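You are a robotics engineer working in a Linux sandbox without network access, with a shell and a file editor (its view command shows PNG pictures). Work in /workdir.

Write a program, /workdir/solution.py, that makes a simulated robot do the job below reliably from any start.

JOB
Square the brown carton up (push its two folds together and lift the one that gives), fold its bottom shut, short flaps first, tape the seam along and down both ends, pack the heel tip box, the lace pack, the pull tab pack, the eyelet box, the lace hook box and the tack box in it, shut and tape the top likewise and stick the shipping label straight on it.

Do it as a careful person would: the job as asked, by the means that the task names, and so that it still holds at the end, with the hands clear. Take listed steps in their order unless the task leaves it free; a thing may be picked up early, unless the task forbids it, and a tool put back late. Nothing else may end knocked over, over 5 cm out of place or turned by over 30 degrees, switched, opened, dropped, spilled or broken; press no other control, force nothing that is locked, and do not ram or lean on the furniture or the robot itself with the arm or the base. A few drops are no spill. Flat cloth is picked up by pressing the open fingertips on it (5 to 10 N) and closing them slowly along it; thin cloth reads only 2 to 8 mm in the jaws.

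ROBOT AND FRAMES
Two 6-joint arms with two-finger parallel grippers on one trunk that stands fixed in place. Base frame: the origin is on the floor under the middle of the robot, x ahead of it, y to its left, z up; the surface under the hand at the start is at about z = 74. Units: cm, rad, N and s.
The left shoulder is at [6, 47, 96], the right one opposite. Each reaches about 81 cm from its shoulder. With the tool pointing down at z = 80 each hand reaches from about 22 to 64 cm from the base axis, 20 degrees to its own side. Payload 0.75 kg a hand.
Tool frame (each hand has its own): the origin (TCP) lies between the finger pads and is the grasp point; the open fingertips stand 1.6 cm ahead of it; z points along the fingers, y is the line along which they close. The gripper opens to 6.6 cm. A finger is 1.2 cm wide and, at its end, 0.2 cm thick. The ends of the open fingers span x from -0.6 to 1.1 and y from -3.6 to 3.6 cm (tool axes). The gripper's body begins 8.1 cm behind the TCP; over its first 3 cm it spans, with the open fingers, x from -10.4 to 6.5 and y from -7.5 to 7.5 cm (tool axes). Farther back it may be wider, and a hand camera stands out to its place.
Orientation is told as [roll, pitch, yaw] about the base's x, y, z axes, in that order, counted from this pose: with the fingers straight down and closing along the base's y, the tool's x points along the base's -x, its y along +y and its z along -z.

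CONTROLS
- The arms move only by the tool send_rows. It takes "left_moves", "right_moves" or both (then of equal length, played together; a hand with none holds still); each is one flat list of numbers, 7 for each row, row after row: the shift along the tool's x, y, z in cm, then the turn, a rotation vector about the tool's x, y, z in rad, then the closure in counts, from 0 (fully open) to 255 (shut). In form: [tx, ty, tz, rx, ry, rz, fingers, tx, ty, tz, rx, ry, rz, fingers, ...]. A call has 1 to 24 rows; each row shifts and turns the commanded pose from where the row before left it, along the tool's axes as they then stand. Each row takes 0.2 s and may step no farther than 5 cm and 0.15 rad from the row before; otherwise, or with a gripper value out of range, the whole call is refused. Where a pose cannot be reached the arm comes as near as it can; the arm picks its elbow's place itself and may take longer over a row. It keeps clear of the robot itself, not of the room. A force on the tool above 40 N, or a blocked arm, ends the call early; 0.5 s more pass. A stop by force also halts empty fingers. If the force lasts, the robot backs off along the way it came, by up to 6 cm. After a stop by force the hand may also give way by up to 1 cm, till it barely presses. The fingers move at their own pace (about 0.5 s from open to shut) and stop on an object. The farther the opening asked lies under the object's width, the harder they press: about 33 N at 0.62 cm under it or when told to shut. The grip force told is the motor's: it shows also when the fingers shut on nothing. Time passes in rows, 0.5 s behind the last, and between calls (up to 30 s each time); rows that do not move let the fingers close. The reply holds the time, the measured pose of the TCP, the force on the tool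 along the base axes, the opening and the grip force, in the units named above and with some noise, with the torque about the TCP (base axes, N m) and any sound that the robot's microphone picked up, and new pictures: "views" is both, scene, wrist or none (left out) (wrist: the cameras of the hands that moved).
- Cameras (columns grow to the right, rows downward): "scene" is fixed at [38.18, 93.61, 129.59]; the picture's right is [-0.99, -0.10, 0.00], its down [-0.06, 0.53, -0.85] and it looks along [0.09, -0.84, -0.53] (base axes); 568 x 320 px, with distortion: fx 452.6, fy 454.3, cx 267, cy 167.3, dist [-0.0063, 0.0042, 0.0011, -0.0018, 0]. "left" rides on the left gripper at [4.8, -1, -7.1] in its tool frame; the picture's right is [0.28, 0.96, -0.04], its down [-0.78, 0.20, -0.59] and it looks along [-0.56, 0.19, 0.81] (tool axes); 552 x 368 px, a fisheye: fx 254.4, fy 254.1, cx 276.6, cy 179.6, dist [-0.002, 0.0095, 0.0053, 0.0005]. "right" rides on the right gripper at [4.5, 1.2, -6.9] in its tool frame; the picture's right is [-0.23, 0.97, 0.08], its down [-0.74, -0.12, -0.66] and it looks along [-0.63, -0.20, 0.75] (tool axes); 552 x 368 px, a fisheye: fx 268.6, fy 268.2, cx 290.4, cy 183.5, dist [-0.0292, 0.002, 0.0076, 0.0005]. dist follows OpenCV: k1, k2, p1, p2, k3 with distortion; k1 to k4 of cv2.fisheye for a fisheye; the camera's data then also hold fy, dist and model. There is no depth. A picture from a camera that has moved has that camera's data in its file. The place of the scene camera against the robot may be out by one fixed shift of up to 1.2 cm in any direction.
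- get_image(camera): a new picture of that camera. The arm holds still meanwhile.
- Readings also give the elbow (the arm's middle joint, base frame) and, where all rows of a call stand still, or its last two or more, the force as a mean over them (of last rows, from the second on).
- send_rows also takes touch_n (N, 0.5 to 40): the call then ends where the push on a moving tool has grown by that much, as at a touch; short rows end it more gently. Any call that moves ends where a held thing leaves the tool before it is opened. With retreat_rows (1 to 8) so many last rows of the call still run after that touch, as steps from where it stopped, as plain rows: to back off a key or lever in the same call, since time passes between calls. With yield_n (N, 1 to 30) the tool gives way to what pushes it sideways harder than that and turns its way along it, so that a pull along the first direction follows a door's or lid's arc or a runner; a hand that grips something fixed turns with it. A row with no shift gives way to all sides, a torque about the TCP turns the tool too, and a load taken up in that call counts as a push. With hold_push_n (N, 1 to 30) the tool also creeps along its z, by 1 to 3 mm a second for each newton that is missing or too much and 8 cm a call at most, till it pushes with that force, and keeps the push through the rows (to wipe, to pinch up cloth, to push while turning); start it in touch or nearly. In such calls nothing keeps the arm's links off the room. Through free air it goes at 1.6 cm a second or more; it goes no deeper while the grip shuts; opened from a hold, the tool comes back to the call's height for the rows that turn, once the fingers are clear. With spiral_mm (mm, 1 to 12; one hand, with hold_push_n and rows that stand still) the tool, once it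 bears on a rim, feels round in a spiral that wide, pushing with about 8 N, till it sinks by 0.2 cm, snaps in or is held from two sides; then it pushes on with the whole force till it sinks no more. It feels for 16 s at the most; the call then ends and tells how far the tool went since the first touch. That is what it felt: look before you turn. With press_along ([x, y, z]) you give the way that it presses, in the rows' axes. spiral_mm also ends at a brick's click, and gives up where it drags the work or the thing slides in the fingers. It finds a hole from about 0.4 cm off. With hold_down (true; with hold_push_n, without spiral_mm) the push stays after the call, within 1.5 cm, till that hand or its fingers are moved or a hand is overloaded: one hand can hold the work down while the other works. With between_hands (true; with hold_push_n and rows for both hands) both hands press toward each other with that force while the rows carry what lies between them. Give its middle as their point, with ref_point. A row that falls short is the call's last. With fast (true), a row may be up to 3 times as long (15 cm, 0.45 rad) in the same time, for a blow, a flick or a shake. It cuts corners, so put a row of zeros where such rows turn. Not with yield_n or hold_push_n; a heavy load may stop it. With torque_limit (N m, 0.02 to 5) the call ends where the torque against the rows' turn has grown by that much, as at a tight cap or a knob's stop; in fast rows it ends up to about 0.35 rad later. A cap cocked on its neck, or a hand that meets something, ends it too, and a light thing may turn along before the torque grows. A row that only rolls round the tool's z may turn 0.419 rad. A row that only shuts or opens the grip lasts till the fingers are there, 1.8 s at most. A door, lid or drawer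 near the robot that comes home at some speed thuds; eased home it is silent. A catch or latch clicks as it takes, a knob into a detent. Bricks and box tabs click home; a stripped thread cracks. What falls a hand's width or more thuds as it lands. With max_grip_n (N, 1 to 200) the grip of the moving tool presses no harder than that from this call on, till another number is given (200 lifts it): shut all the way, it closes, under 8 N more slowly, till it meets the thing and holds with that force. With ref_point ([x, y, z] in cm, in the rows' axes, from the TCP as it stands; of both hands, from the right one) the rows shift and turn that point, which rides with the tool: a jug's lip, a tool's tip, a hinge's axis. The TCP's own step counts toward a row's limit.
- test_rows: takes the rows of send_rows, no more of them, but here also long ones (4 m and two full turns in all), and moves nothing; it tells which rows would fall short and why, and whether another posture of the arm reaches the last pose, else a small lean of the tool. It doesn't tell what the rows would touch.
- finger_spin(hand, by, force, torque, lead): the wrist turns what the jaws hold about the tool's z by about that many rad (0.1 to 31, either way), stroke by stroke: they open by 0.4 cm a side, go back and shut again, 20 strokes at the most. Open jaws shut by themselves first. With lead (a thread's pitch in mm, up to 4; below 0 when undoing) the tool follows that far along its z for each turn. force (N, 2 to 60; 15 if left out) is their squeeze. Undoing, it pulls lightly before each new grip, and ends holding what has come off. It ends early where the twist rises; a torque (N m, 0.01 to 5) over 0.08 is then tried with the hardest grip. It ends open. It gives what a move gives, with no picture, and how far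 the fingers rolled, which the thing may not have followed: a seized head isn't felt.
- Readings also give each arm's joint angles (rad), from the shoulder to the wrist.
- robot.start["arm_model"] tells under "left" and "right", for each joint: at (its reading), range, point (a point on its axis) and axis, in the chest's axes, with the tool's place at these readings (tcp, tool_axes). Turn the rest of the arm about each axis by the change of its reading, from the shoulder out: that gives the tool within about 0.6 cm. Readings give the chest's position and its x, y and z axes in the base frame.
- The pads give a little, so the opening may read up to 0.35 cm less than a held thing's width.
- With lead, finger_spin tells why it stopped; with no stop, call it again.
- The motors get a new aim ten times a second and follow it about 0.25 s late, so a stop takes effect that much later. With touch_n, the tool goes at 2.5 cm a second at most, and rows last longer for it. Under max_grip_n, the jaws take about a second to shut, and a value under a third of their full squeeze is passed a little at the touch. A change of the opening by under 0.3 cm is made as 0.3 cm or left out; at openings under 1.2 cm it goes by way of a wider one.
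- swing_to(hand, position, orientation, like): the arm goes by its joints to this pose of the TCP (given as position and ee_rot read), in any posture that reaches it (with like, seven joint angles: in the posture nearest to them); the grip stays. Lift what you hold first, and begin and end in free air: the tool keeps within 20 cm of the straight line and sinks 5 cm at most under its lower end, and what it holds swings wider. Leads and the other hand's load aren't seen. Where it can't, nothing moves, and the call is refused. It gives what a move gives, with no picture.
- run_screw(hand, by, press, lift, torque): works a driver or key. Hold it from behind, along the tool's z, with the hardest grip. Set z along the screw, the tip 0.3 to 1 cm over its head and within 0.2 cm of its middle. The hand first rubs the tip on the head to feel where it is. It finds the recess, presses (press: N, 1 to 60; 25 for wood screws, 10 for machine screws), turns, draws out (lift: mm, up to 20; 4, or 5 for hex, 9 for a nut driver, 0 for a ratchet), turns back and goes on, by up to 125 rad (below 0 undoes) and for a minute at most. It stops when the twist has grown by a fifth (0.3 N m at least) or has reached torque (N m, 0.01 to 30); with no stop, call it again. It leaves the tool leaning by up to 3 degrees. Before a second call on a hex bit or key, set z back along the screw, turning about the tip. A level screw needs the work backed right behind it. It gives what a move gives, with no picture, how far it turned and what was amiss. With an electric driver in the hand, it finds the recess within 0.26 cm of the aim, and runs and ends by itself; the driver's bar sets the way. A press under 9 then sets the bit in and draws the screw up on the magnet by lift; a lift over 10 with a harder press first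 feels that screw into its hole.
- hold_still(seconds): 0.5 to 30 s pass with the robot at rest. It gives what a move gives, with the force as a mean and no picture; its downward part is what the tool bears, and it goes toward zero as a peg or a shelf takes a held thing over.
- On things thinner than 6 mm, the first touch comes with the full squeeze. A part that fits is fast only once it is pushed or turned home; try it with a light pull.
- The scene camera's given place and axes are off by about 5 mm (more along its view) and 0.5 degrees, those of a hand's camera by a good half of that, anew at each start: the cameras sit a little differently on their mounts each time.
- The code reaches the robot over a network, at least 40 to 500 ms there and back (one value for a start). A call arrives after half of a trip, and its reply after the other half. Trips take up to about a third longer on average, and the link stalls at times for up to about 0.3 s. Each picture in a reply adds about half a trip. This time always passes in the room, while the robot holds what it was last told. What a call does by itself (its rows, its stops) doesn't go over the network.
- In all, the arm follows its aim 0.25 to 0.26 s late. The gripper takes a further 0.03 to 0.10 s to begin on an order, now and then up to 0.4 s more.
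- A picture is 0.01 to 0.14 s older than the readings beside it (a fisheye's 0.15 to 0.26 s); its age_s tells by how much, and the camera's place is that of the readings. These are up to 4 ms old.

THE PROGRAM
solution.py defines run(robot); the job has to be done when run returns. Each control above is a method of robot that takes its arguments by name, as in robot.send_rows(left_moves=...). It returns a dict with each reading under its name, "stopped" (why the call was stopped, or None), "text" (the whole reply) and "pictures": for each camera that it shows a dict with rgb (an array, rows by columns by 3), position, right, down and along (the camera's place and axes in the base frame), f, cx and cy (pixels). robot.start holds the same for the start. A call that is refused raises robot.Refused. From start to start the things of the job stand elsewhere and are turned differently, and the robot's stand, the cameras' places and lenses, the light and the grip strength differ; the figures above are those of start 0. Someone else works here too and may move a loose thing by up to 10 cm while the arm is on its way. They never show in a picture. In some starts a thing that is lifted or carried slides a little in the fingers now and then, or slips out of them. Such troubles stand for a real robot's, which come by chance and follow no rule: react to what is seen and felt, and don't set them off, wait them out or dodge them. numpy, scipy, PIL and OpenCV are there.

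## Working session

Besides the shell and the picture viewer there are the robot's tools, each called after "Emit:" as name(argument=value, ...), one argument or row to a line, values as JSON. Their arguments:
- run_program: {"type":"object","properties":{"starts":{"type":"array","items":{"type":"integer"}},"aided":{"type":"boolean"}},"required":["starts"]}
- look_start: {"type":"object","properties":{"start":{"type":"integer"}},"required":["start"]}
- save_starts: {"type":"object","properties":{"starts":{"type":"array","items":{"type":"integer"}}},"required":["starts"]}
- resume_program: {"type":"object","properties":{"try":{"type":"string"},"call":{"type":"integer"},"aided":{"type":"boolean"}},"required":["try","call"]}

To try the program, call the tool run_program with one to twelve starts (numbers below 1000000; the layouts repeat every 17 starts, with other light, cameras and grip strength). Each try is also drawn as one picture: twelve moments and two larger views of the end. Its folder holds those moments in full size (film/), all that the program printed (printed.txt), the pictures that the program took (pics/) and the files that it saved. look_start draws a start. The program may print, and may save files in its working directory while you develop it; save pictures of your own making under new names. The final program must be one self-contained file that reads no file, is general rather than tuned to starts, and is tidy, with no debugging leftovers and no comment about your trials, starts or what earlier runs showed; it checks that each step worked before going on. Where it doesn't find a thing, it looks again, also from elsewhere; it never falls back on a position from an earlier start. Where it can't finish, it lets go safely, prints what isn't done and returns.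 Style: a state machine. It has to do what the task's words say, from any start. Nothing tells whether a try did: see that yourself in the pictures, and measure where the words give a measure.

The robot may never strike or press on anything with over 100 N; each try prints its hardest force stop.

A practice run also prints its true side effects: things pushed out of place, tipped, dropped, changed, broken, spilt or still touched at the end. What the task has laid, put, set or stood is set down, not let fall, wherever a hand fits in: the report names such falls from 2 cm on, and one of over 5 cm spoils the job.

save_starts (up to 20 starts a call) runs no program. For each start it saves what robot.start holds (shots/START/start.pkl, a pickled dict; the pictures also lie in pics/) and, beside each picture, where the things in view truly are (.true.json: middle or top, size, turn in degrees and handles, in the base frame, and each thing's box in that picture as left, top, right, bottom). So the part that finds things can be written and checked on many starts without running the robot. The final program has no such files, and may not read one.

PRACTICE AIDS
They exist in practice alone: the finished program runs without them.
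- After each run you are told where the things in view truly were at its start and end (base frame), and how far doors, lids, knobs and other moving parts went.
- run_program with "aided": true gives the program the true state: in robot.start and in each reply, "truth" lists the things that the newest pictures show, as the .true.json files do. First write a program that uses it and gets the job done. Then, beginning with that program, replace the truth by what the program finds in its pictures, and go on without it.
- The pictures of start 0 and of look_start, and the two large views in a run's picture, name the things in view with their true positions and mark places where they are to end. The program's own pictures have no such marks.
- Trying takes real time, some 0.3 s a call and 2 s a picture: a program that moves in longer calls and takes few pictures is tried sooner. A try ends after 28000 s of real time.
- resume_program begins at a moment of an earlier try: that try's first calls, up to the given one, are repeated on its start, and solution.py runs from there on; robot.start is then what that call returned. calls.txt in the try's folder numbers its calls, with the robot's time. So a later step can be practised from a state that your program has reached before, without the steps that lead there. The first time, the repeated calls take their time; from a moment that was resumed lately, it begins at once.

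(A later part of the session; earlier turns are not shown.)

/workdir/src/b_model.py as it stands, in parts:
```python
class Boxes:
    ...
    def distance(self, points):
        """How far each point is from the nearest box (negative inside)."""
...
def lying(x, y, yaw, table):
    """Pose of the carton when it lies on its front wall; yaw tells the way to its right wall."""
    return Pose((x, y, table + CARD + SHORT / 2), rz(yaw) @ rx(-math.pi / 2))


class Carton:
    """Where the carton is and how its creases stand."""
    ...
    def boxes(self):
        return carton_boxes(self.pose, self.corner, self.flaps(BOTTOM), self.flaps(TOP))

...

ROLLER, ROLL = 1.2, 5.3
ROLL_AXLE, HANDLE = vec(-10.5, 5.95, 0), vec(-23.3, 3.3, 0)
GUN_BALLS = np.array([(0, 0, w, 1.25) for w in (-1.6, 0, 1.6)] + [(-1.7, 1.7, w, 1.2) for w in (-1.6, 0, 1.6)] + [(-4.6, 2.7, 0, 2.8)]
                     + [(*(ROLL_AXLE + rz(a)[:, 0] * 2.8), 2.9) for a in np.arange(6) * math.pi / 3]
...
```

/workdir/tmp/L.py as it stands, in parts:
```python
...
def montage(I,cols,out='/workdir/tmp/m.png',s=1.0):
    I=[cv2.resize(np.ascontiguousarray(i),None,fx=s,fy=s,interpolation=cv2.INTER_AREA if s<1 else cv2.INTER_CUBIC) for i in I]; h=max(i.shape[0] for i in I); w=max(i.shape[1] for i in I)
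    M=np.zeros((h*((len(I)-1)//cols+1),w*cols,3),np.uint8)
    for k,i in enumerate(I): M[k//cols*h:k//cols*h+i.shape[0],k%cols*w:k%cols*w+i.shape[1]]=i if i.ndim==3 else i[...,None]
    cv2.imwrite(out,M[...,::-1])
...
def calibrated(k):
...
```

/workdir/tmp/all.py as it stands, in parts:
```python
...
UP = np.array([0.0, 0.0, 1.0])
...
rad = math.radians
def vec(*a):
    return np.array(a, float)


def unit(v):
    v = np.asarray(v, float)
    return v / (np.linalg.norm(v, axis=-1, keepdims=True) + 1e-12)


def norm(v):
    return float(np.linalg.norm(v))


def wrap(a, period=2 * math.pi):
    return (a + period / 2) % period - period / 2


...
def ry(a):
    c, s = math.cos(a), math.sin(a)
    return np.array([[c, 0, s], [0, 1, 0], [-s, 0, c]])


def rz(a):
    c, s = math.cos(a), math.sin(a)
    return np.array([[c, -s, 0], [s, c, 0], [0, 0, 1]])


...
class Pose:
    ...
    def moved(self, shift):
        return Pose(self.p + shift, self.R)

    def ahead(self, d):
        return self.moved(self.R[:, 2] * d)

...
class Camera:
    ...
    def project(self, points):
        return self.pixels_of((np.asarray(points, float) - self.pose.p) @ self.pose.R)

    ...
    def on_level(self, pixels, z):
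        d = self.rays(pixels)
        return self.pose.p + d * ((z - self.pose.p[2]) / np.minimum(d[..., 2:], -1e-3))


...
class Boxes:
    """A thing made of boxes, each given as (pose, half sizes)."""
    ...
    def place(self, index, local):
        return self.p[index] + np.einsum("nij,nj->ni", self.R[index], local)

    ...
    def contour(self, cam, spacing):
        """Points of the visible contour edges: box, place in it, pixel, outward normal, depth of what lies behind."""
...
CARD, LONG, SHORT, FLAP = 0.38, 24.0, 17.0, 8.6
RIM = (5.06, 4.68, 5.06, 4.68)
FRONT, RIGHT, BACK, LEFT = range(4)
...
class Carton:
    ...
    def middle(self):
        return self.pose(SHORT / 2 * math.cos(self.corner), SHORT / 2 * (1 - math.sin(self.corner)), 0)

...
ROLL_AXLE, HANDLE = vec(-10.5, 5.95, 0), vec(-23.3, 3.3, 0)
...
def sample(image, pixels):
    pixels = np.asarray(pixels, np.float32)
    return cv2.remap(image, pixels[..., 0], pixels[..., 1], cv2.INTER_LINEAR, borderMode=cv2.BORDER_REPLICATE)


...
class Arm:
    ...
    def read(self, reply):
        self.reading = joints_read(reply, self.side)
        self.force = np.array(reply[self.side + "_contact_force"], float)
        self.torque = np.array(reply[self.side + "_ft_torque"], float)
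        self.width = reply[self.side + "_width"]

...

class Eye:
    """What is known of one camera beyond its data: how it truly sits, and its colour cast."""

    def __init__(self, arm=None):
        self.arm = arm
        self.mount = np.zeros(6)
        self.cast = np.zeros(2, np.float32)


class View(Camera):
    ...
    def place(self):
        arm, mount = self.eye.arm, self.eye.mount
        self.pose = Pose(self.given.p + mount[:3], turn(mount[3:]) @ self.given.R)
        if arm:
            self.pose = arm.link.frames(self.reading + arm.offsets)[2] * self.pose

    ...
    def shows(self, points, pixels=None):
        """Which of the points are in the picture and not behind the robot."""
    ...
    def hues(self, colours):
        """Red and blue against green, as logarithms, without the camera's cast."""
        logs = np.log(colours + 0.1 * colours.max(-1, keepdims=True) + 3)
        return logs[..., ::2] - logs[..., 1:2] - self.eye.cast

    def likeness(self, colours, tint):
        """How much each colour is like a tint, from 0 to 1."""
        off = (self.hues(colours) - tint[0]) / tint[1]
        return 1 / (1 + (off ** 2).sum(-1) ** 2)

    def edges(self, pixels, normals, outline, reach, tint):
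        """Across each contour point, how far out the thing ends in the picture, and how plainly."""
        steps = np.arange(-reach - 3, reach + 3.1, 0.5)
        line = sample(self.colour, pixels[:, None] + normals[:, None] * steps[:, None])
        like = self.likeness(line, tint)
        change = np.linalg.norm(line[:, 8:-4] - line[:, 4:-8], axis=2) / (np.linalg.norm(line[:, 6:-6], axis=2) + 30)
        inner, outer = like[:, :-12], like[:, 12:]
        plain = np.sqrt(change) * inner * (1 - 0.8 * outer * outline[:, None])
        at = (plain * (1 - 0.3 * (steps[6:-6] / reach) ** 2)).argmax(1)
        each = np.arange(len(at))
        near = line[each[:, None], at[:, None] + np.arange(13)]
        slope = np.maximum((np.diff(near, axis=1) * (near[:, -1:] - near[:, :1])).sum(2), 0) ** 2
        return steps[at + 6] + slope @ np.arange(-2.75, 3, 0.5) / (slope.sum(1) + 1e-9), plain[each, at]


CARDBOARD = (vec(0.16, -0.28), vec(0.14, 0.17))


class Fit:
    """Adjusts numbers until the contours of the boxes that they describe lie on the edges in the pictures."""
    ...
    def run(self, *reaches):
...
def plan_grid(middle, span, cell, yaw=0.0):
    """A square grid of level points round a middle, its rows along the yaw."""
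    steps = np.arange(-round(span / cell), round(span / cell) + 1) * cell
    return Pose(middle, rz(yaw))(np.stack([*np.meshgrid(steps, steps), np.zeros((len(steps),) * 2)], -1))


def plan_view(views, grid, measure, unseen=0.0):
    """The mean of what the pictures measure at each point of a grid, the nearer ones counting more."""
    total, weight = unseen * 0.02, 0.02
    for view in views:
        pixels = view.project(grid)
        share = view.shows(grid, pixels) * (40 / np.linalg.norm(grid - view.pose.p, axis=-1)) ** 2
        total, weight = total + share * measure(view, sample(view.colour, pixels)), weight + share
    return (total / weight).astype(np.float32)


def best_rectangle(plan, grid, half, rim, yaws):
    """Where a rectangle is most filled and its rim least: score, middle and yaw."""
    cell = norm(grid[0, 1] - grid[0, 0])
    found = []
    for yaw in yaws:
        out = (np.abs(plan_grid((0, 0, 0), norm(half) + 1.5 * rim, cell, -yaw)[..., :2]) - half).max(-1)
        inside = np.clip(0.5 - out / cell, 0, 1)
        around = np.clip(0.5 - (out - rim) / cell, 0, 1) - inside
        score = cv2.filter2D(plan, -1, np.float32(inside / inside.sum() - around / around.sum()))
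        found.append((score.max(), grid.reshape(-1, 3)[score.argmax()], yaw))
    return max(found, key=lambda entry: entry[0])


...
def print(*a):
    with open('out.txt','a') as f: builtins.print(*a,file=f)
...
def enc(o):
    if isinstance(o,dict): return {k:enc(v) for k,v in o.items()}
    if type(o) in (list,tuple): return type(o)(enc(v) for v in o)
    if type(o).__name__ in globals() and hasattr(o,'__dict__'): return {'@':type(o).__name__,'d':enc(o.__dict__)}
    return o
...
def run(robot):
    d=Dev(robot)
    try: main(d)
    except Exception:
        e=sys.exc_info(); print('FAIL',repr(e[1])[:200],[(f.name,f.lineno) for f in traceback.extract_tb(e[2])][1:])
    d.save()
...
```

View /workdir/tmp/m.png

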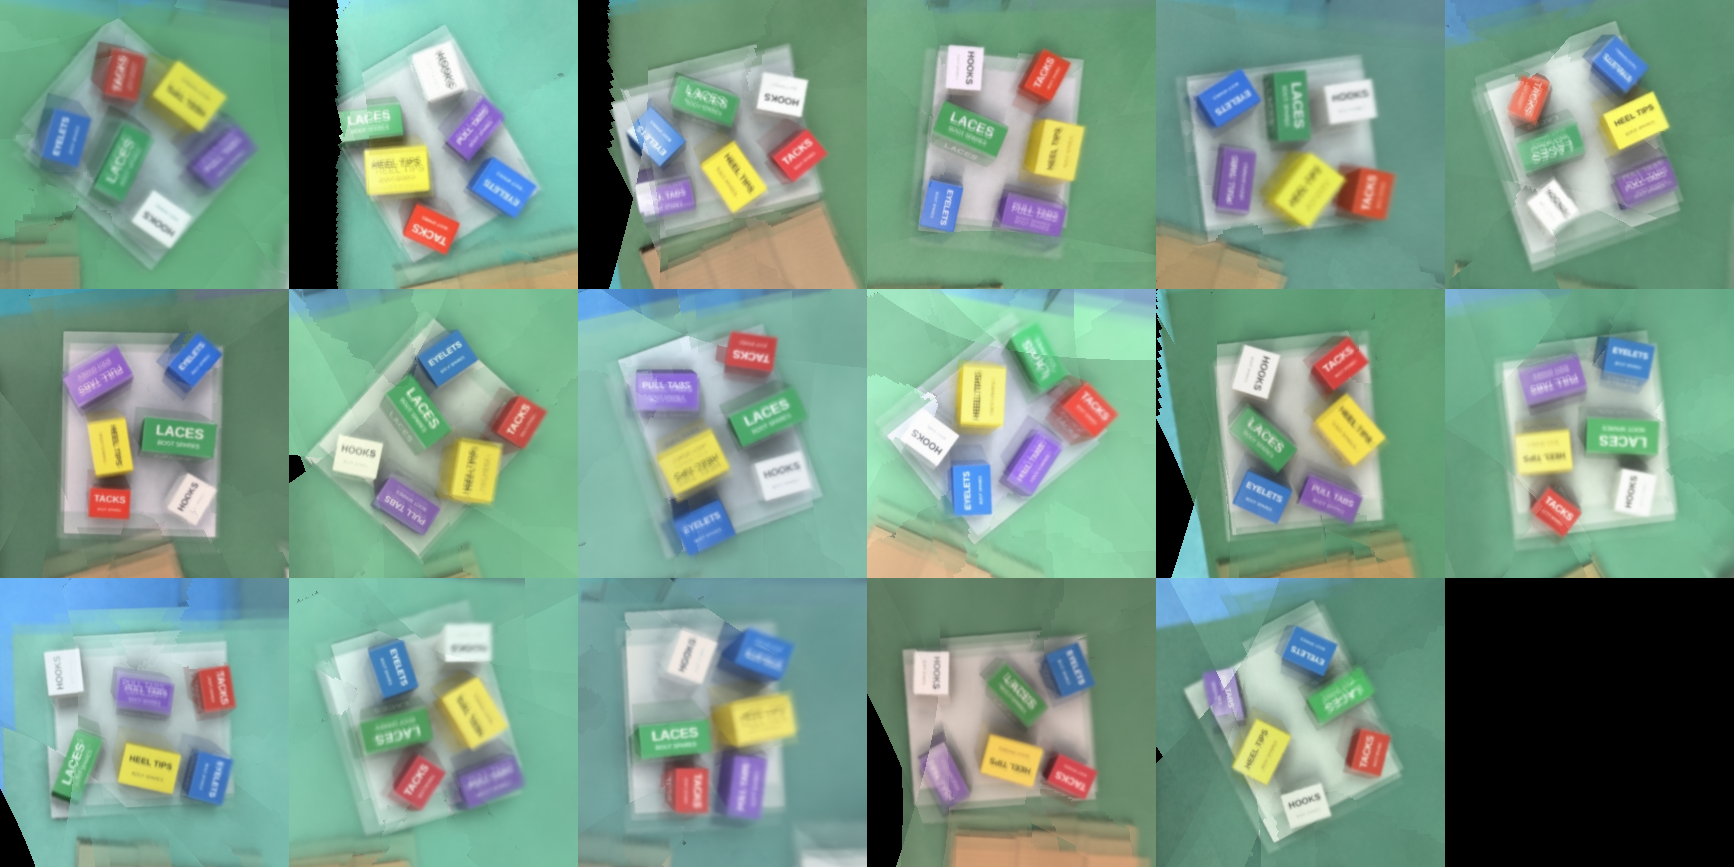

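```bash
cd /workdir && python3 - <<'E'
s=open('src/e_see.py').read()
s=s.replace('''        off = (self.hues(colours) - tint[0]) / tint[1]
        return 1 / (1 + (off ** 2).sum(-1) ** 2)
''','''        red, blue, along, across = tint
        way = unit((red, blue))
        off = (self.hues(colours) - (red, blue)) @ np.array([way / along, way[::-1] * (1, -1) / across]).T
        like = 1 / (1 + (off ** 2).sum(-1) ** 2)
        return like * np.clip(colours.max(-1) / 60 - 2.9, 0, 1) if tint is PAPER else like
''')
s=s.replace('''CARDBOARD = (vec(0.16, -0.28), vec(0.14, 0.17))


''','')
s=s.replace('''

class Eye:''','''

# Tints: red and blue against green, and how far they may stray in strength and in hue.
CARDBOARD, PAPER, GREY = (0.16, -0.28, 0.17, 0.11), (0.01, -0.02, 0.16, 0.12), (-0.02, -0.03, 0.13, 0.1)
RED, ORANGE = (0.72, -0.09, 0.36, 0.2), (0.33, -0.57, 0.22, 0.14)
ITEMS = {"heel tip box": ((7.08, 5.06, 3.54), (0.04, -0.68, 0.36, 0.13)), "lace pack": ((8.59, 4.03, 2.52), (-0.46, -0.32, 0.32, 0.12)),
         "pull tab pack": ((7.58, 4.03, 2.23), (0.2, 0.43, 0.3, 0.14)), "eyelet box": ((6.08, 4.56, 3.03), (-0.4, 0.36, 0.36, 0.16)),
         "lace hook box": ((5.56, 4.56, 3.03), PAPER), "tack box": ((5.56, 4.05, 2.83), RED)}


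class Eye:''',1)
i=s.index('def best_rectangle')
s=s[:i]+'''def oblong(half, middle=(0, 0)):
    return lambda xy: (np.abs(xy - middle[:2]) - half[:2]).max(-1)


def best_match(grid, yaws, size, *layers):
    """Where shapes are most filled and their rims least; a layer is (plan, shape, rim). Gives the score and the pose."""
    cell = norm(grid[0, 1] - grid[0, 0])
    found = []
    for yaw in np.radians(yaws):
        score = 0
        for plan, shape, rim in layers:
            out = shape(plan_grid((0, 0, 0), size, cell, -yaw)[..., :2])
            inside = np.clip(0.5 - out / cell, 0, 1)
            around = np.clip(0.5 - (out - rim) / cell, 0, 1) - inside
            score = score + cv2.filter2D(plan, -1, np.float32(inside / inside.sum() - around / around.sum()), borderType=cv2.BORDER_REPLICATE)
        found.append((score.max(), Pose(grid.reshape(-1, 3)[score.argmax()], rz(yaw))))
    return max(found, key=lambda entry: entry[0])


def yaw_of(pose):
    return math.atan2(pose.R[1, 0], pose.R[0, 0])


def find_flat_carton(views, table):
    grid = plan_grid((50, 5, table), 45, 1.0)
    plan = plan_view(views, grid, (*CARDBOARD[:2], 0.22, 0.18))
    return best_match(grid, range(-180, 0, 4), 31, (plan, oblong(((LONG + SHORT) / 2, RIM[FRONT] + FLAP)), 4))


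def find_item(views, name, near, span, scale=1.0):
    """An item that lies on the level of a place and within a span of it: how sure it is, its pose and its half sizes."""
    size, tint = ITEMS[name]
    half = vec(*size) * scale / 2
    grid = plan_grid(near + UP * 2 * half[2], span + 5, 0.2)
    plan = plan_view(views, grid, tint)
    whole = cv2.morphologyEx(plan, cv2.MORPH_CLOSE, np.ones((5, 5)))
    score, pose = best_match(grid, range(0, 180, 6), 6, (whole, oblong(half), 0.8), (1.5 * (whole - plan), oblong(half * (0.75, 0.5, 1)), 0.8))
    fit = Fit(views, lambda x: Boxes([(Pose((x[0], x[1], x[2] + half[2] * x[4]), rz(x[3])), half * x[4])]),
              (*pose.p[:2], near[2], yaw_of(pose), 1), (0.5, 0.5, 0.3, 0.1, 0.05), GREY if tint is PAPER else tint, 0.4).run(8, 4, 3)
    return (score, fit.share), *fit.shape(fit.x).parts[0]
'''
s=s.replace('''def plan_view(views, grid, measure, unseen=0.0):
    """The mean of what the pictures measure at each point of a grid, the nearer ones counting more."""
    total, weight = unseen * 0.02, 0.02''','''def plan_view(views, grid, tint):
    """How much each point of a grid has a tint, as a mean over the pictures in which the nearer ones count more."""
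    total, weight = 0, 0.02''').replace("measure(view, sample(view.colour, pixels))","view.likeness(sample(view.colour, pixels), tint)")
open('src/e_see.py','w').write(s)
E
cd tmp; cat > q.py <<'E'
from L import *
for k in range(17):
    V,T,eyes,arms,x=calibrated(k); b=T['spares board']['centre']; W=[V[i] for i in (2,3,10,31,32,33)]; E=[]; t0=time.time()
    for n in ITEMS:
        sc,P,h=find_item(W,n,vec(*b[:2],x[3]+.6),14); t=T[n]
        E.append([*sc,*(P.p-t['centre']),wrap(math.degrees(yaw_of(P))-t['yaw'],180),2*h[0]-t['size'][0]])
    E=np.array(E); m=np.median(E,0); print(k,E[:,0],E[:,1],'med',m[2:],'dev',np.abs(E-m).max(0)[2:],'%.1f'%(time.time()-t0))
E
python3 q.py
```

```text
0 [0.48 0.62 0.55 0.67 0.94 0.65] [0.51 0.97 0.94 0.97 0.27 0.97] med [ 0.88  0.04 -0.1   0.09 -0.1 ] dev [ 1.48  1.13  0.12 89.64  1.52] 1.2
1 [0.53 0.59 0.65 0.51 0.57 0.69] [0.9  0.68 0.92 0.71 0.34 0.85] med [ 0.2  -0.4   0.29  0.17 -0.05] dev [ 1.3   0.87  0.33 89.43  1.5 ] 1.2
2 [0.57 0.68 0.58 0.36 1.12 0.82] [0.91 0.88 0.79 0.32 0.38 0.97] med [-0.16  0.31  0.18  0.16 -0.1 ] dev [ 1.06  0.17  0.1  89.15  0.45] 1.2
3 [0.57 0.67 0.6  0.36 0.62 0.84] [0.97 0.89 0.94 0.88 0.42 0.96] med [-0.18  0.21 -0.1   0.01 -0.08] dev [0.07 0.08 0.09 0.7  0.05] 1.2
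4 [0.53 0.53 0.66 0.49 0.81 0.55] [0.96 0.93 0.96 0.57 0.43 0.82] med [-0.09 -0.08  0.21  0.14 -0.09] dev [ 1.35  0.86  0.27 89.71  1.38] 1.2
5 [0.66 0.72 0.69 0.73 0.73 0.59] [0.96 0.89 0.93 0.91 0.15 0.85] med [-0.26  0.32 -0.1  -0.51 -0.03] dev [1.39 0.09 0.28 6.78 0.59] 1.2
6 [0.64 0.48 0.53 0.64 0.92 0.86] [0.94 0.86 0.87 0.94 0.16 0.93] med [ 0.38 -0.3   0.18 -0.05 -0.11] dev [0.13 0.3  0.17 1.21 0.58] 1.2
7 [0.57 0.89 0.64 0.75 0.91 0.87] [0.93 0.92 0.9  0.81 0.2  0.88] med [-0.09 -0.18  0.13  0.13 -0.11] dev [0.17 0.77 0.6  4.23 0.05] 1.2
8 [0.53 0.48 0.6  0.59 0.85 0.78] [0.98 0.69 0.87 0.86 0.23 0.96] med [ 0.4  -0.1   0.29  0.13 -0.07] dev [0.16 0.09 0.14 0.46 0.18] 1.2
9 [0.47 0.38 0.67 0.45 0.75 0.72] [0.81 0.62 0.96 0.64 0.21 0.93] med [-0.45  0.54 -0.05  0.4  -0.1 ] dev [ 0.24  1.43  0.32 89.26  1.32] 1.2
10 [0.72 0.68 0.62 0.47 0.8  0.49] [0.9  0.8  0.95 0.59 0.38 0.91] med [ 0.33 -0.13  0.1   0.4  -0.06] dev [ 1.24  0.57  0.07 89.29  1.43] 1.2
11 [0.48 0.65 0.61 0.68 0.56 0.94] [0.87 0.94 0.93 0.95 0.14 0.92] med [ 0.52 -0.31  0.14 -0.72 -0.05] dev [0.16 0.55 0.25 0.3  0.42] 1.2
12 [0.67 0.71 0.81 0.71 0.92 0.86] [0.98 0.86 0.92 0.93 0.42 0.92] med [ 0.26  0.06 -0.05  0.06 -0.05] dev [0.05 0.07 0.19 0.75 0.04] 1.2
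13 [0.61 0.56 0.78 0.74 0.85 0.6 ] [0.78 0.92 0.94 0.9  0.39 0.95] med [ 0.38  0.33  0.14  0.42 -0.12] dev [0.1  0.07 0.08 0.63 0.08] 1.1
14 [0.58 0.57 0.65 0.58 0.76 0.73] [0.92 0.9  0.9  0.94 0.19 0.86] med [-0.01  0.45  0.36  0.55 -0.1 ] dev [0.59 0.54 0.21 8.34 0.31] 1.2
15 [0.71 0.6  0.63 0.63 0.94 0.76] [0.97 0.1  0.82 0.94 0.4  0.88] med [-0.52 -0.    0.1   0.29 -0.07] dev [19.18  7.1   0.22 53.95  1.03] 1.2
16 [0.59 0.68 0.65 0.71 0.84 0.84] [0.95 0.93 0.84 0.94 0.28 0.97] med [ 0.04 -0.06 -0.06  0.01 -0.05] dev [0.16 0.11 0.14 0.63 0.15] 1.2
```

```bash
cd /workdir && python3 - <<'E'
s=open('src/e_see.py').read()
i=s.index('def best_match'); j=s.index('def yaw_of')
s=s[:i]+'''def matches(grid, yaws, size, *layers, count=1):
    """The best unlike poses, with scores, in which shapes are filled and their rims are not; a layer is (plan, shape, rim)."""
    cell = norm(grid[0, 1] - grid[0, 0])
    yaws = np.radians(yaws)
    scores = np.zeros((len(yaws), *grid.shape[:2]), np.float32)
    for score, yaw in zip(scores, yaws):
        for plan, shape, rim in layers:
            out = shape(plan_grid((0, 0, 0), size, cell, -yaw)[..., :2])
            inside = np.clip(0.5 - out / cell, 0, 1)
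            around = np.clip(0.5 - (out - rim) / cell, 0, 1) - inside
            score += cv2.filter2D(plan, -1, np.float32(inside / inside.sum() - around / around.sum()), borderType=cv2.BORDER_REPLICATE)
    found = []
    for _ in range(count):
        k, i, j = np.unravel_index(scores.argmax(), scores.shape)
        found.append((scores[k, i, j], Pose(grid[i, j], rz(yaws[k]))))
        alike = np.abs(wrap(yaws - yaws[k], len(yaws) * (yaws[1] - yaws[0]))) < 0.8
        scores[alike[:, None, None] & (np.linalg.norm(grid - grid[i, j], axis=2) < size / 2)] = -9
    return found


'''+s[j:]
s=s.replace("return best_match(grid, range(-180, 0, 4), 31, (plan, oblong(((LONG + SHORT) / 2, RIM[FRONT] + FLAP)), 4))","return matches(grid, range(-180, 0, 4), 31, (plan, oblong(((LONG + SHORT) / 2, RIM[FRONT] + FLAP)), 4))[0]")
i=s.index('    score, pose = best_match')
s=s[:i]+'''    layers = (whole, oblong(half), 0.8), (1.5 * (whole - plan), oblong(half * (0.75, 0.6, 1)), 0.8)
    shape = lambda x: Boxes([(Pose((x[0], x[1], x[2] + half[2] * x[4]), rz(x[3])), half * x[4])])
    found = []
    for score, pose in matches(grid, range(0, 180, 6), 6, *layers, count=4):
        fit = Fit(views, shape, (*pose.p[:2], near[2], yaw_of(pose), 1), (0.5, 0.5, 0.3, 0.1, 0.03), GREY if tint is PAPER else tint, 0.4, 0.8)
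        fit.run(12, 6, 3, 3)
        found.append((fit.share + score / 2 - abs(fit.x[4] - 1), (score, fit.share), *shape(fit.x).parts[0]))
    return max(found, key=lambda entry: entry[0])[1:]
'''
s=s.replace("(1 - 0.8 * outer * outline[:, None])","(1 - 0.8 * outer * outline[:, None] * (reach > 5 and tint is not GREY))")
open('src/e_see.py','w').write(s)
E
cd tmp; python3 q.py
```

```text
0 [0.47 0.62 0.54 0.66 0.9  0.64] [0.91 0.97 0.94 0.97 0.72 0.97] med [ 0.91  0.06 -0.19 -0.02 -0.04] dev [0.14 0.12 0.13 0.54 0.07] 1.9
1 [0.53 0.6  0.67 0.45 0.54 0.65] [0.91 0.68 0.92 0.96 0.52 0.85] med [ 0.18 -0.4   0.35  0.28 -0.1 ] dev [0.08 0.26 0.33 5.55 0.18] 1.9
2 [0.56 0.68 0.57 0.34 1.07 0.81] [0.91 0.9  0.79 0.76 0.72 0.97] med [-0.13  0.25  0.15  0.04 -0.08] dev [0.06 0.06 0.1  0.36 0.05] 1.8
3 [0.57 0.68 0.6  0.38 0.59 0.84] [0.97 0.88 0.93 0.92 0.57 0.96] med [-0.18  0.23 -0.13  0.   -0.09] dev [0.09 0.08 0.08 0.55 0.07] 1.8
4 [0.53 0.53 0.64 0.47 0.78 0.53] [0.97 0.93 0.96 0.88 0.84 0.82] med [-0.14 -0.11  0.19  0.01 -0.08] dev [0.05 0.07 0.11 0.56 0.07] 1.8
5 [0.66 0.71 0.68 0.71 0.72 0.58] [0.96 0.89 0.93 0.91 0.78 0.84] med [-0.23  0.28 -0.21 -0.52 -0.  ] dev [0.14 0.12 0.14 0.43 0.02] 1.9
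6 [0.68 0.52 0.53 0.66 0.87 0.85] [0.93 0.86 0.86 0.93 0.86 0.93] med [ 0.35 -0.29  0.19 -0.08 -0.11] dev [0.09 0.08 0.08 0.51 0.08] 1.8
7 [0.57 0.92 0.64 0.74 0.88 0.84] [0.9  0.92 0.91 0.8  0.89 0.88] med [-0.08 -0.18  0.14  0.22 -0.11] dev [0.06 0.03 0.04 0.35 0.04] 1.7
8 [0.53 0.48 0.6  0.59 0.82 0.76] [0.98 0.95 0.85 0.86 0.82 0.96] med [ 0.4  -0.12  0.3  -0.06 -0.07] dev [0.11 0.06 0.11 0.3  0.06] 1.9
9 [0.47 0.37 0.69 0.45 0.71 0.72] [0.81 0.94 0.96 0.95 0.88 0.92] med [-0.4   0.51 -0.06  0.39 -0.08] dev [0.04 0.11 0.11 0.45 0.06] 1.8
10 [0.71 0.68 0.64 0.46 0.78 0.51] [0.91 0.81 0.96 0.9  0.84 0.92] med [ 0.33 -0.12  0.14  0.19 -0.07] dev [0.02 0.08 0.09 0.55 0.06] 1.8
11 [0.48 0.67 0.61 0.67 0.53 0.9 ] [0.88 0.95 0.93 0.94 0.75 0.9 ] med [ 0.47 -0.29  0.12 -0.8  -0.06] dev [0.15 0.11 0.05 0.39 0.05] 1.9
12 [0.67 0.7  0.8  0.71 0.89 0.87] [0.98 0.9  0.92 0.92 0.74 0.92] med [ 0.27  0.08 -0.06  0.15 -0.04] dev [0.08 0.08 0.17 0.82 0.03] 1.8
13 [0.61 0.58 0.77 0.72 0.82 0.61] [0.86 0.92 0.94 0.9  0.74 0.95] med [ 0.39  0.34  0.09  0.42 -0.11] dev [0.09 0.08 0.06 0.81 0.06] 1.8
14 [0.58 0.58 0.64 0.57 0.72 0.73] [0.91 0.91 0.9  0.93 0.56 0.85] med [-0.08  0.43  0.43  0.54 -0.11] dev [0.16 0.11 0.1  0.29 0.06] 1.7
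15 [0.71 0.56 0.61 0.68 0.9  0.74] [0.97 0.89 0.78 0.94 0.78 0.88] med [-0.46  0.02  0.07  0.12 -0.06] dev [0.1  0.04 0.1  0.41 0.05] 1.8
16 [0.59 0.68 0.65 0.69 0.79 0.82] [0.95 0.94 0.8  0.95 0.88 0.97] med [ 0.04 -0.06 -0.06 -0.   -0.04] dev [0.13 0.07 0.08 0.5  0.03] 1.7
```

```bash
cd /workdir/tmp; cat > q.py <<'E'
from L import *
def draw(v,B,col=(255,0,0),im=None):
    im=v.rgb.copy() if im is None else im; i,l,uv,n,b=B.contour(v,.5); ok=v.shows(B.place(i,l))
    for p in uv[ok]: im[int(p[1]+.5),int(p[0]+.5)]=col
    return im
V,T,eyes,arms,x=calibrated(5); tb=x[3]
a,b=V[0].on_level(np.array([(131,181),(193,146)])/.9,tb); print(a,b,norm(a-b)); m=(a+b)/2
sh=lambda x:Boxes([(Pose((x[0],x[1],tb),rz(x[2])@ry(x[3])).ahead(x[5]+x[6]),(.1,x[4],x[5]))])
f=Fit(V[:31],sh,(*m[:2],math.atan2(*(a-b)[1::-1])-math.pi/2,.5,norm(a-b)/2,11,0),(2,2,.1,.2,2,2,.3),GREY).run(30,15,8,4,3,3); print(f.x,f.share)
montage([draw(V[i],sh(f.x)) for i in(0,8,9,22,33,7)],3,s=.9)
E
python3 q.py; sed -n '/^def draw/,/return im/p' q.py >> L.py
```

```text
[71.67 29.5  74.34] [ 70.24 -15.89  74.34] 45.417788361128636
[70.61  5.86 -0.05  0.52 21.22  9.71  0.14] 0.849836333878887
```

View /workdir/tmp/m.png

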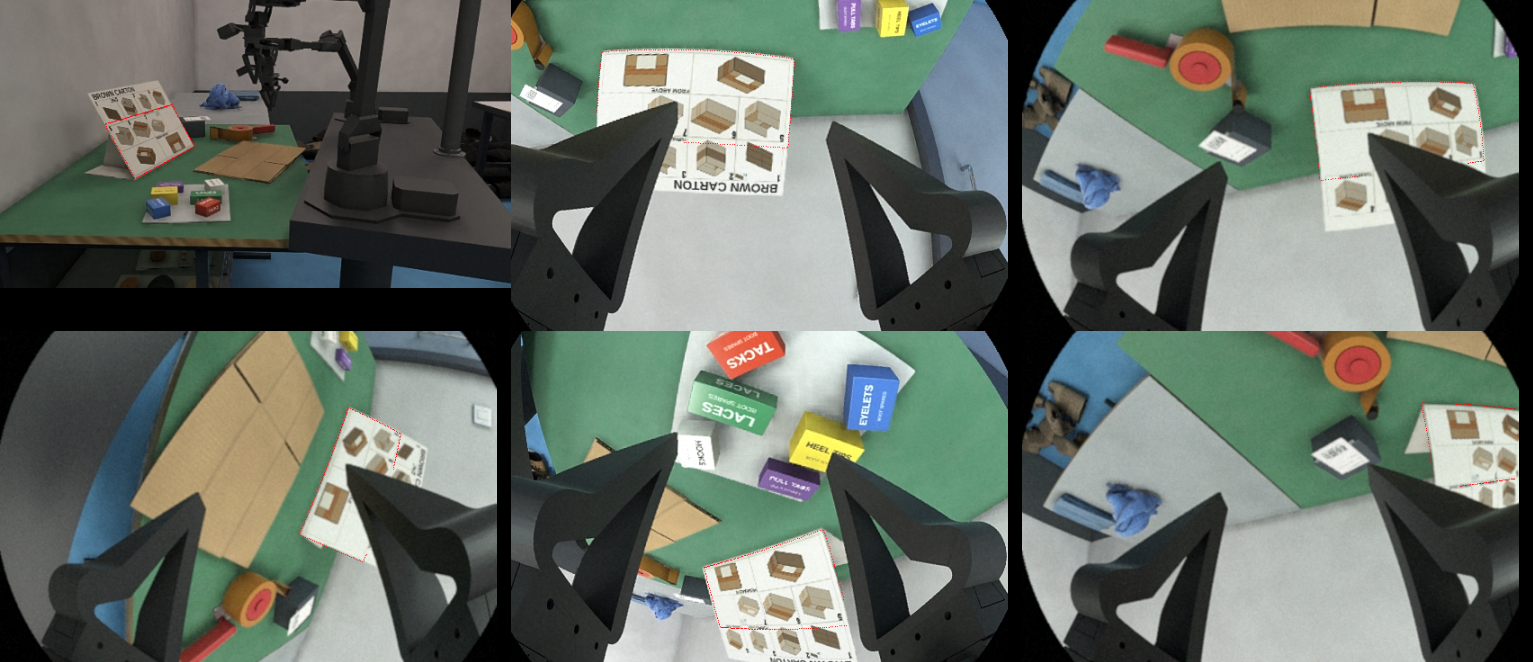

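```bash
cd /workdir/tmp; cat > q.py <<'E'
from L import *
I=[]
def disc(P,r,h,n=6): return [(P*Pose((0,0,0),rz(a)),(r,r*math.tan(math.pi/2/n),h)) for a in np.arange(n)*math.pi/n]
for k in (5,2,9):
    V,T,eyes,arms,x=calibrated(k); tb=x[3]; t=T['red tape gun']; G=Pose(t['centre'],rz(rad(t['yaw'])))*Pose((14.13,-5.05,0))
    def sh(x):
        G=Pose((x[0],x[1],tb+2.9),rz(x[2])); return Boxes(disc(G*Pose(ROLL_AXLE+(0,0,x[4])),x[3],.05)+[(G*Pose(HANDLE+(x[5],0,0)),x[6:9])])
    f=Fit(V[:37],sh,(*G.p[:2],yaw_of(G),3.8,2.8,0,6.2,1.1,1.7),(1,1,.1,.3,.3,.3,.3,.3,.3),RED,.5).run(12,6,3,3); print(f.x-np.r_[G.p[:2],yaw_of(G),np.zeros(6)],f.share)
    I.append(draw(V[34],sh(f.x),(0,0,255)))
    t=T['shipping label']; sh2=lambda x:Boxes([(Pose(x[:3],rz(x[3])),(x[4],x[5],.02))])
    x0=np.r_[t['centre'],rad(t['yaw']+90),5.7,3.8];f=Fit(V[:37],sh2,x0,(1,1,1,.1,.2,.2),PAPER,.5).run(12,6,3,3); print(f.x-x0,f.x[2]-tb,f.share)
    I+=[draw(V[i],sh2(f.x)) for i in (35,36)]
montage(I,3,s=.95)
E
python3 q.py
```

```text
[-0.45  0.28  0.01  3.78  2.55  0.38  6.44  1.    1.45] 0.8766267568974493
[-0.48  0.04  0.28 -0.    0.15  0.08] 7.637499809324808 0.8191721132897604
[0.33 0.62 0.01 3.77 2.57 0.29 6.45 1.05 1.41] 0.9305732484076433
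[0.5  0.48 0.1  0.   0.2  0.09] 7.478054711595917 0.9509646302250804
[0.28 0.63 0.01 3.77 2.52 0.39 6.41 1.   1.45] 0.8226600985221675
[0.42 0.49 0.01 0.01 0.12 0.07] 7.42509089009738 0.8455162019593067
```

View /workdir/tmp/m.png

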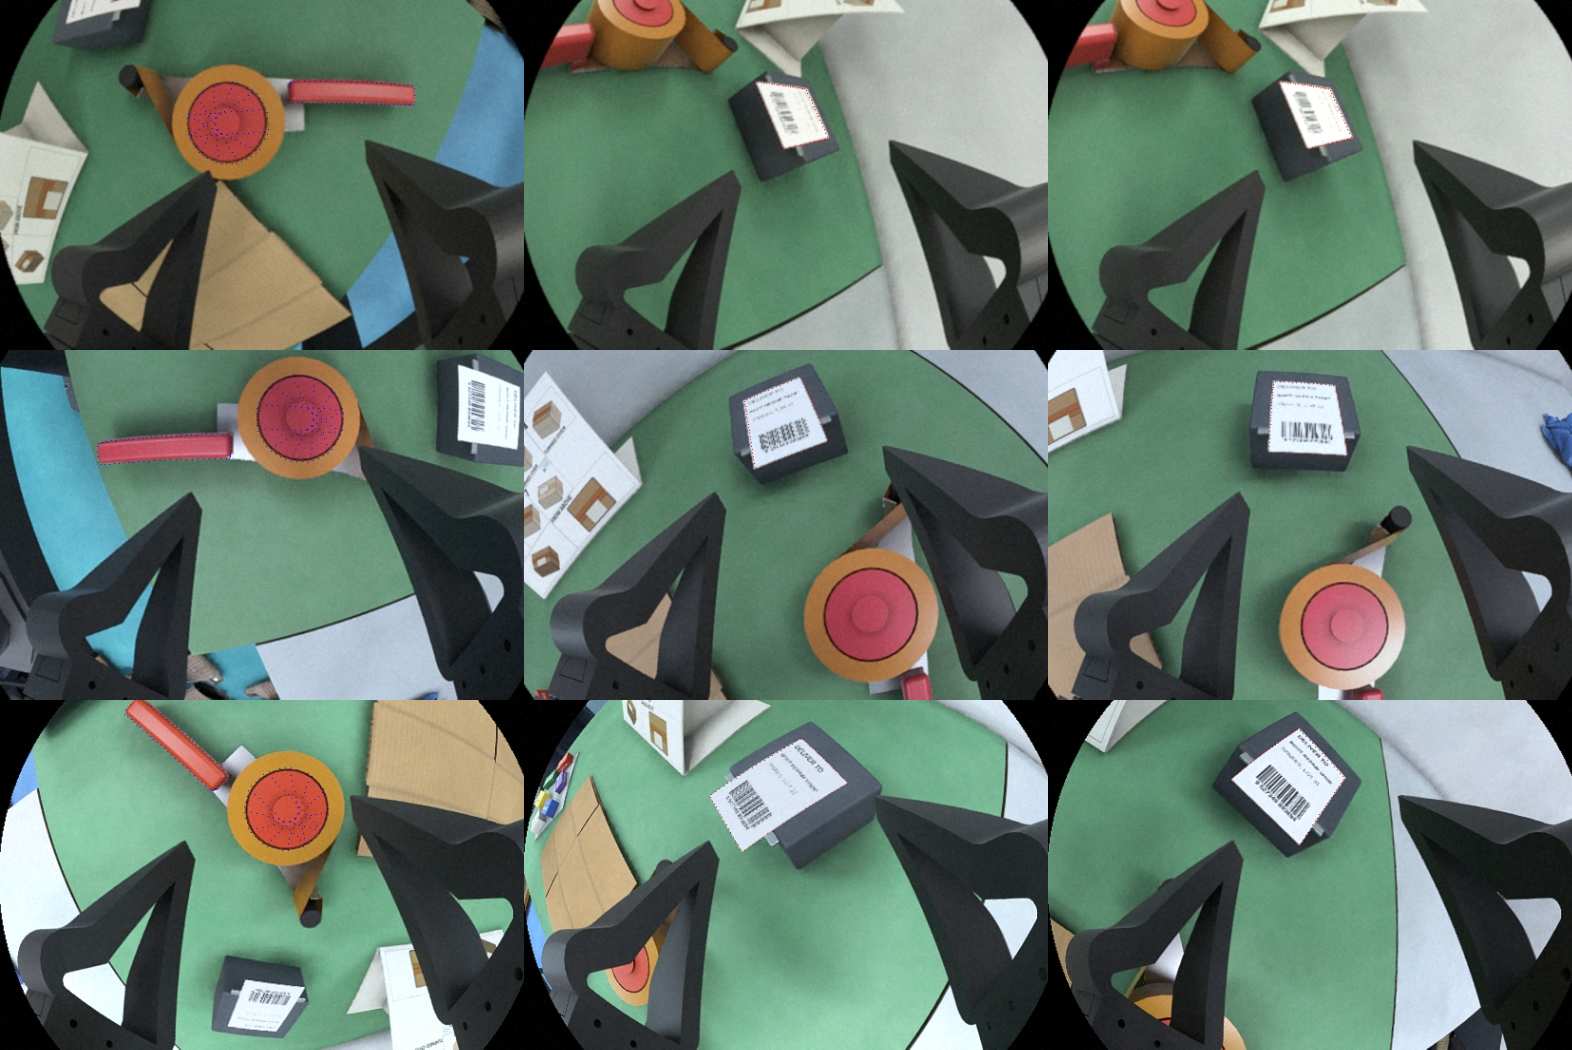

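```bash
cd /workdir && python3 - <<'E'
s=open('src/e_see.py').read()
i=s.index('def find_flat_carton')
s=s[:i]+'''def locate(views, parts, tint, guesses, doubt, reaches=(12, 6, 3, 3), spacing=0.4):
    """The best fit of a level thing from scored guesses, with doubts in x, y, z, yaw and scale: how sure, pose, scale."""
    found = []
    for score, guess in guesses:
        place = lambda x: Pose(guess.p + x[:3], rz(x[3]) @ guess.R)
        shape = lambda x: Boxes((place(x) * Pose(part.p * x[4], part.R), np.multiply(half, x[4])) for part, half in parts)
        fit = Fit(views, shape, (0, 0, 0, 0, 1), doubt, tint, spacing, 0.8).run(*reaches)
        found.append((fit.share + score / 2 - abs(fit.x[4] - 1), fit.share, place(fit.x), fit.x[4]))
    return max(found, key=lambda entry: entry[0])[1:]


def filled(plan, cells):
    return cv2.morphologyEx(plan, cv2.MORPH_CLOSE, np.ones((cells, cells)))


def find_flat_carton(views, table):
    grid = plan_grid((50, 5, table), 45, 1.0)
    plan = plan_view(views, grid, (*CARDBOARD[:2], 0.22, 0.18))
    score, pose = matches(grid, range(-180, 0, 4), 31, (plan, oblong(((LONG + SHORT) / 2, RIM[FRONT] + FLAP)), 4))[0]
    return score, vec(*pose(-SHORT / 2, 0, 0)[:2], yaw_of(pose), table)


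def find_item(views, name, near, span, scale=1.0):
    """An item on the level of a place and within a span of it; its pose is that of its lower face."""
    size, tint = ITEMS[name]
    half = vec(*size) * scale / 2
    grid = plan_grid(near + UP * 2 * half[2], span + 5, 0.2)
    plan = plan_view(views, grid, tint)
    face, words = (filled(plan, 5), oblong(half), 0.8), (1.5 * (filled(plan, 5) - plan), oblong(half * (0.75, 0.6, 1)), 0.8)
    guesses = [(score, pose.moved(-2 * half * UP)) for score, pose in matches(grid, range(0, 180, 6), 6, face, words, count=4)]
    return locate(views, [(Pose(half * UP), half)], GREY if tint is PAPER else tint, guesses, (0.5, 0.5, 0.3, 0.1, 0.03))


def find_gun(views, near, span):
    grid = plan_grid(near + UP * 5, span + 12, 0.4)
    handle = oblong(GUN_RED[0][1], GUN_RED[0][0].p - ROLL_AXLE)
    shape = lambda xy: np.minimum(np.linalg.norm(xy, axis=-1) - HUB, handle(xy))
    guesses = matches(grid, range(0, 360, 6), 21, (plan_view(views, grid, RED), shape, 1.5), count=2)
    return locate(views, GUN_RED, RED, [(score, pose * Pose(-ROLL_AXLE - UP * 2.1)) for score, pose in guesses], (1, 1, 0.3, 0.1, 0.001))


def find_label(views, near, span):
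    grid = plan_grid(near, span + 8, 0.3)
    guesses = matches(grid, range(-90, 90, 6), 9, (filled(plan_view(views, grid, PAPER), 7), oblong(LABEL), 1.2), count=3)
    return locate(views, [(Pose(), LABEL)], PAPER, guesses, (1, 1, 0.3, 0.1, 0.005))


def find_leaflet(views, table, table_tint):
    grid = plan_grid((72, 5, table), 55, 1.0)
    plan = plan_view(views, grid, GREY) - plan_view(views, grid, table_tint)
    guesses = matches(grid, range(-60, 60, 4), 26, (plan / 2, oblong((3, LEAFLET[0][1][1]), vec(3, 0)), 3), count=3)
    return locate(views, LEAFLET, GREY, guesses, (2, 2, 0.2, 0.1, 0.02), (20, 10, 5, 3), 1.5)


def find_board(views, table):
    grid = plan_grid((52, 25, table + BOARD[2] * 2), 45, 0.7)
    load = sum(plan_view(views, grid + UP * 2, ITEMS[name][1]) for name in ("heel tip box", "pull tab pack"))
    guesses = matches(grid, range(0, 180, 6), 20, (filled(plan_view(views, grid, GREY), 11), oblong(BOARD), 2.5), (6 * load, oblong(BOARD), 2.5), count=3)
    return locate(views, [(Pose(-BOARD * UP), BOARD)], GREY, guesses, (1.5, 1.5, 0.2, 0.1, 0.04), (20, 10, 5, 3), 1.0)


def find_table_top(views, carton, table):
    """The tint of the table round the flat carton, and the outline of what has that tint."""
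    middle = vec(*carton.middle()[:2], table)
    grid = plan_grid(middle, 70, 1.0)
    ring = grid[np.abs(carton.boxes().distance(grid) - 3) < 1.5][None]
    tint = (*np.median(np.vstack([view.hues(sample(view.colour, view.project(ring)))[view.shows(ring)] for view in views]), 0), 0.2, 0.1)
    top = cv2.morphologyEx(plan_view(views, grid, tint), cv2.MORPH_OPEN, np.ones((4, 4))) > 0.5
    return tint, cv2.convexHull(np.float32(grid[top][:, :2]))
'''
open('src/e_see.py','w').write(s)
s=open('src/b_model.py').read()
s=s.replace('''ROLLER, ROLL = 1.2, 5.3
ROLL_AXLE, HANDLE = vec(-10.5, 5.95, 0), vec(-23.3, 3.3, 0)
''','''BOARD, LABEL, FEEDER = vec(10.5, 12.3, 0.3), vec(5.8, 3.87, 0.02), vec(5.5, 5.0, 3.75)
LEAFLET = [(Pose(R=ry(rad(30))).ahead(15.5), (0.1, 21.2, 15.5))]
ROLLER, HUB = 1.2, 3.78
ROLL_AXLE, HANDLE = vec(-10.5, 6.05, 0), vec(-23.3, 3.3, 0)
GUN_RED = [(Pose((-22.95, 3.3, 0)), (6.42, 1.0, 1.45))]
GUN_RED += [(Pose(ROLL_AXLE + UP * 2.55, rz(a)), (HUB, 0.268 * HUB, 0.05)) for a in np.arange(6) * math.pi / 6]
''')
open('src/b_model.py','w').write(s)
E
cd tmp; cat > q.py <<'E'
from L import *
I=[];OUT={}
for k in range(17):
    V,T,eyes,arms,x=calibrated(k); tb=x[3]; W=V[:6]+V[7:8]+V[10:31]; c=Carton(lying(*x[:4]),rad(2)); t0=time.time()
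    tint,hull=find_table_top(W,c,tb); lf=find_leaflet(W,tb,tint); bd=find_board(W,tb); gn=find_gun(W,vec(50,-25,tb),30); lb=find_label(W,vec(65,-25,tb+7.5),30)
    t=T['red tape gun']; G=Pose(t['centre'],rz(rad(t['yaw'])))*Pose((14.13,-5.05,0)); l=T['shipping label']; b=T['spares board']
    print(k,'leaf %.2f %.2f'%(lf[0],lf[2]),lf[1].p[:2].round(),round(yaw_of(lf[1])*57.3),'board %.2f'%bd[0],(bd[1].p-b['centre'])[:2].round(1),round(wrap(yaw_of(bd[1])*57.3-b['yaw'],180)),'gun %.2f'%gn[0],(gn[1].p-G.p).round(1),round(wrap(yaw_of(gn[1])*57.3-t['yaw'],360),1),'label %.2f'%lb[0],(lb[1].p-l['centre']).round(1),round(wrap(yaw_of(lb[1])*57.3-l['yaw']-90,360),1),'%.0fs'%(time.time()-t0))
    g=plan_grid((55,5,tb),70,.4)[:,62:288]; im=np.zeros(g.shape); w=np.zeros(g.shape[:2])+1e-6
    for v in W: p=v.project(g); s=v.shows(g,p); im+=sample(v.colour,p)*s[...,None]; w+=s
    im=(im/w[...,None]).astype(np.uint8); px=lambda p:((np.asarray(p)[...,:2]-g[0,0,:2])/.4).astype(np.int32)
    cv2.polylines(im,[px(hull),px(lf[1](np.array([(0,21,0),(0,-21,0),(15,-21,0),(15,21,0)]))),px(bd[1](Boxes.CORNERS[[0,2,6,4]]*BOARD*bd[2]))],True,(255,0,0)); I.append(im.transpose(1,0,2)[::-1,::-1])
    OUT[k]=dict(hull=hull,leaf=enc(lf[1]))
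montage(I,5); pickle.dump(OUT,open('found.pkl','wb'))
E
python3 q.py
```

```text
0 leaf 0.81 0.99 [81.  4.] -13 board 0.49 [ 3.5 -1.7] -90 gun 0.92 [ 0.6  0.  -0. ] -0.2 label 0.92 [ 0.7 -0.  -0.1] -0.2 4s
1 leaf 0.87 0.98 [69.  4.] 19 board 0.57 [ 0.2 -0.4] 0 gun 0.95 [ 0.2 -0.5 -0.2] -0.4 label 0.91 [ 0.5 -0.7 -0.2] -0.8 4s
2 leaf 0.91 0.99 [76. 16.] 17 board 0.63 [-0.3  0.3] 0 gun 0.92 [0.3 0.3 0.1] 0.4 label 0.94 [0.4 0.4 0.2] 0.1 4s
3 leaf 0.78 1.00 [83. 13.] 0 board 0.53 [0.1 0.2] 0 gun 0.88 [-0.  -0.2 -0.1] -0.6 label 0.89 [ 0.1  0.1 -0. ] -0.4 4s
4 leaf 0.83 0.99 [83. -5.] -14 board 0.65 [0.1 0.1] 0 gun 0.80 [-0.3 -0.1  0.1] 0.0 label 0.84 [-0.3 -0.1  0.3] 0.2 4s
5 leaf 0.84 0.99 [71.  6.] -3 board 0.72 [-0.1  0.3] -1 gun 0.86 [-0.4  0.1  0.2] 0.1 label 0.77 [-0.5 -0.1  0.3] -0.3 4s
6 leaf 0.77 0.99 [63.  9.] 7 board 0.70 [ 0.4 -0.6] 0 gun 0.79 [ 0.1 -0.4  0. ] -0.8 label 0.93 [-0.  -0.5  0.1] -0.4 4s
7 leaf 0.85 0.99 [74.  6.] 1 board 0.59 [0.1 0.1] 0 gun 0.88 [ 0.2 -0.2 -0.1] 0.3 label 0.86 [-0.  -0.2  0. ] -0.1 4s
8 leaf 0.79 0.99 [88. -9.] 19 board 0.55 [ 0.7 -0.2] 0 gun 0.91 [ 0.2 -0.2  0.2] -0.4 label 0.90 [ 0.2 -0.2  0.2] 0.1 4s
9 leaf 0.74 0.98 [76. -6.] -24 board 0.62 [-0.4  0.6] 1 gun 0.81 [ 0.3  0.4 -0. ] 0.6 label 0.81 [0.4 0.5 0.1] 0.6 4s
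10 leaf 0.88 0.99 [76.  2.] 7 board 0.71 [0.3 0.1] 0 gun 0.91 [ 0.2 -0.3 -0.1] 0.1 label 0.90 [ 0.2 -0.3  0. ] -0.0 4s
11 leaf 0.63 0.99 [70.  1.] 28 board 0.72 [0.4 0.3] -1 gun 0.89 [-0.1 -0.8 -0.3] -0.4 label 0.88 [ 0.2 -1.1 -0.4] -1.1 4s
12 leaf 0.77 0.99 [ 78. -11.] 9 board 0.62 [0.2 0.1] 0 gun 0.87 [ 0.2 -0.2 -0.2] -0.1 label 0.90 [ 0.4 -0.3 -0.2] -0.5 4s
13 leaf 0.73 0.99 [ 85. -11.] -9 board 0.66 [0.4 0.8] 0 gun 0.90 [0.7 0.4 0.2] 0.2 label 0.93 [0.7 0.4 0.3] 0.3 4s
14 leaf 0.79 1.00 [83.  0.] 1 board 0.54 [1.1 0.8] 1 gun 0.93 [0.7 0.4 0.2] 0.7 label 0.91 [0.4 0.6 0.3] 0.8 4s
15 leaf 0.97 0.99 [78. 14.] 17 board 0.69 [-0.3  0.2] 0 gun 0.84 [-0.4 -0.1 -0.1] 0.1 label 0.88 [-0.6 -0.1  0.1] -0.2 4s
16 leaf 0.85 0.98 [69.  5.] 12 board 0.67 [ 0.2 -0.6] -1 gun 0.87 [-0.1 -0.2 -0.2] 0.3 label 0.93 [-0.1 -0.3 -0.1] -0.4 4s
```

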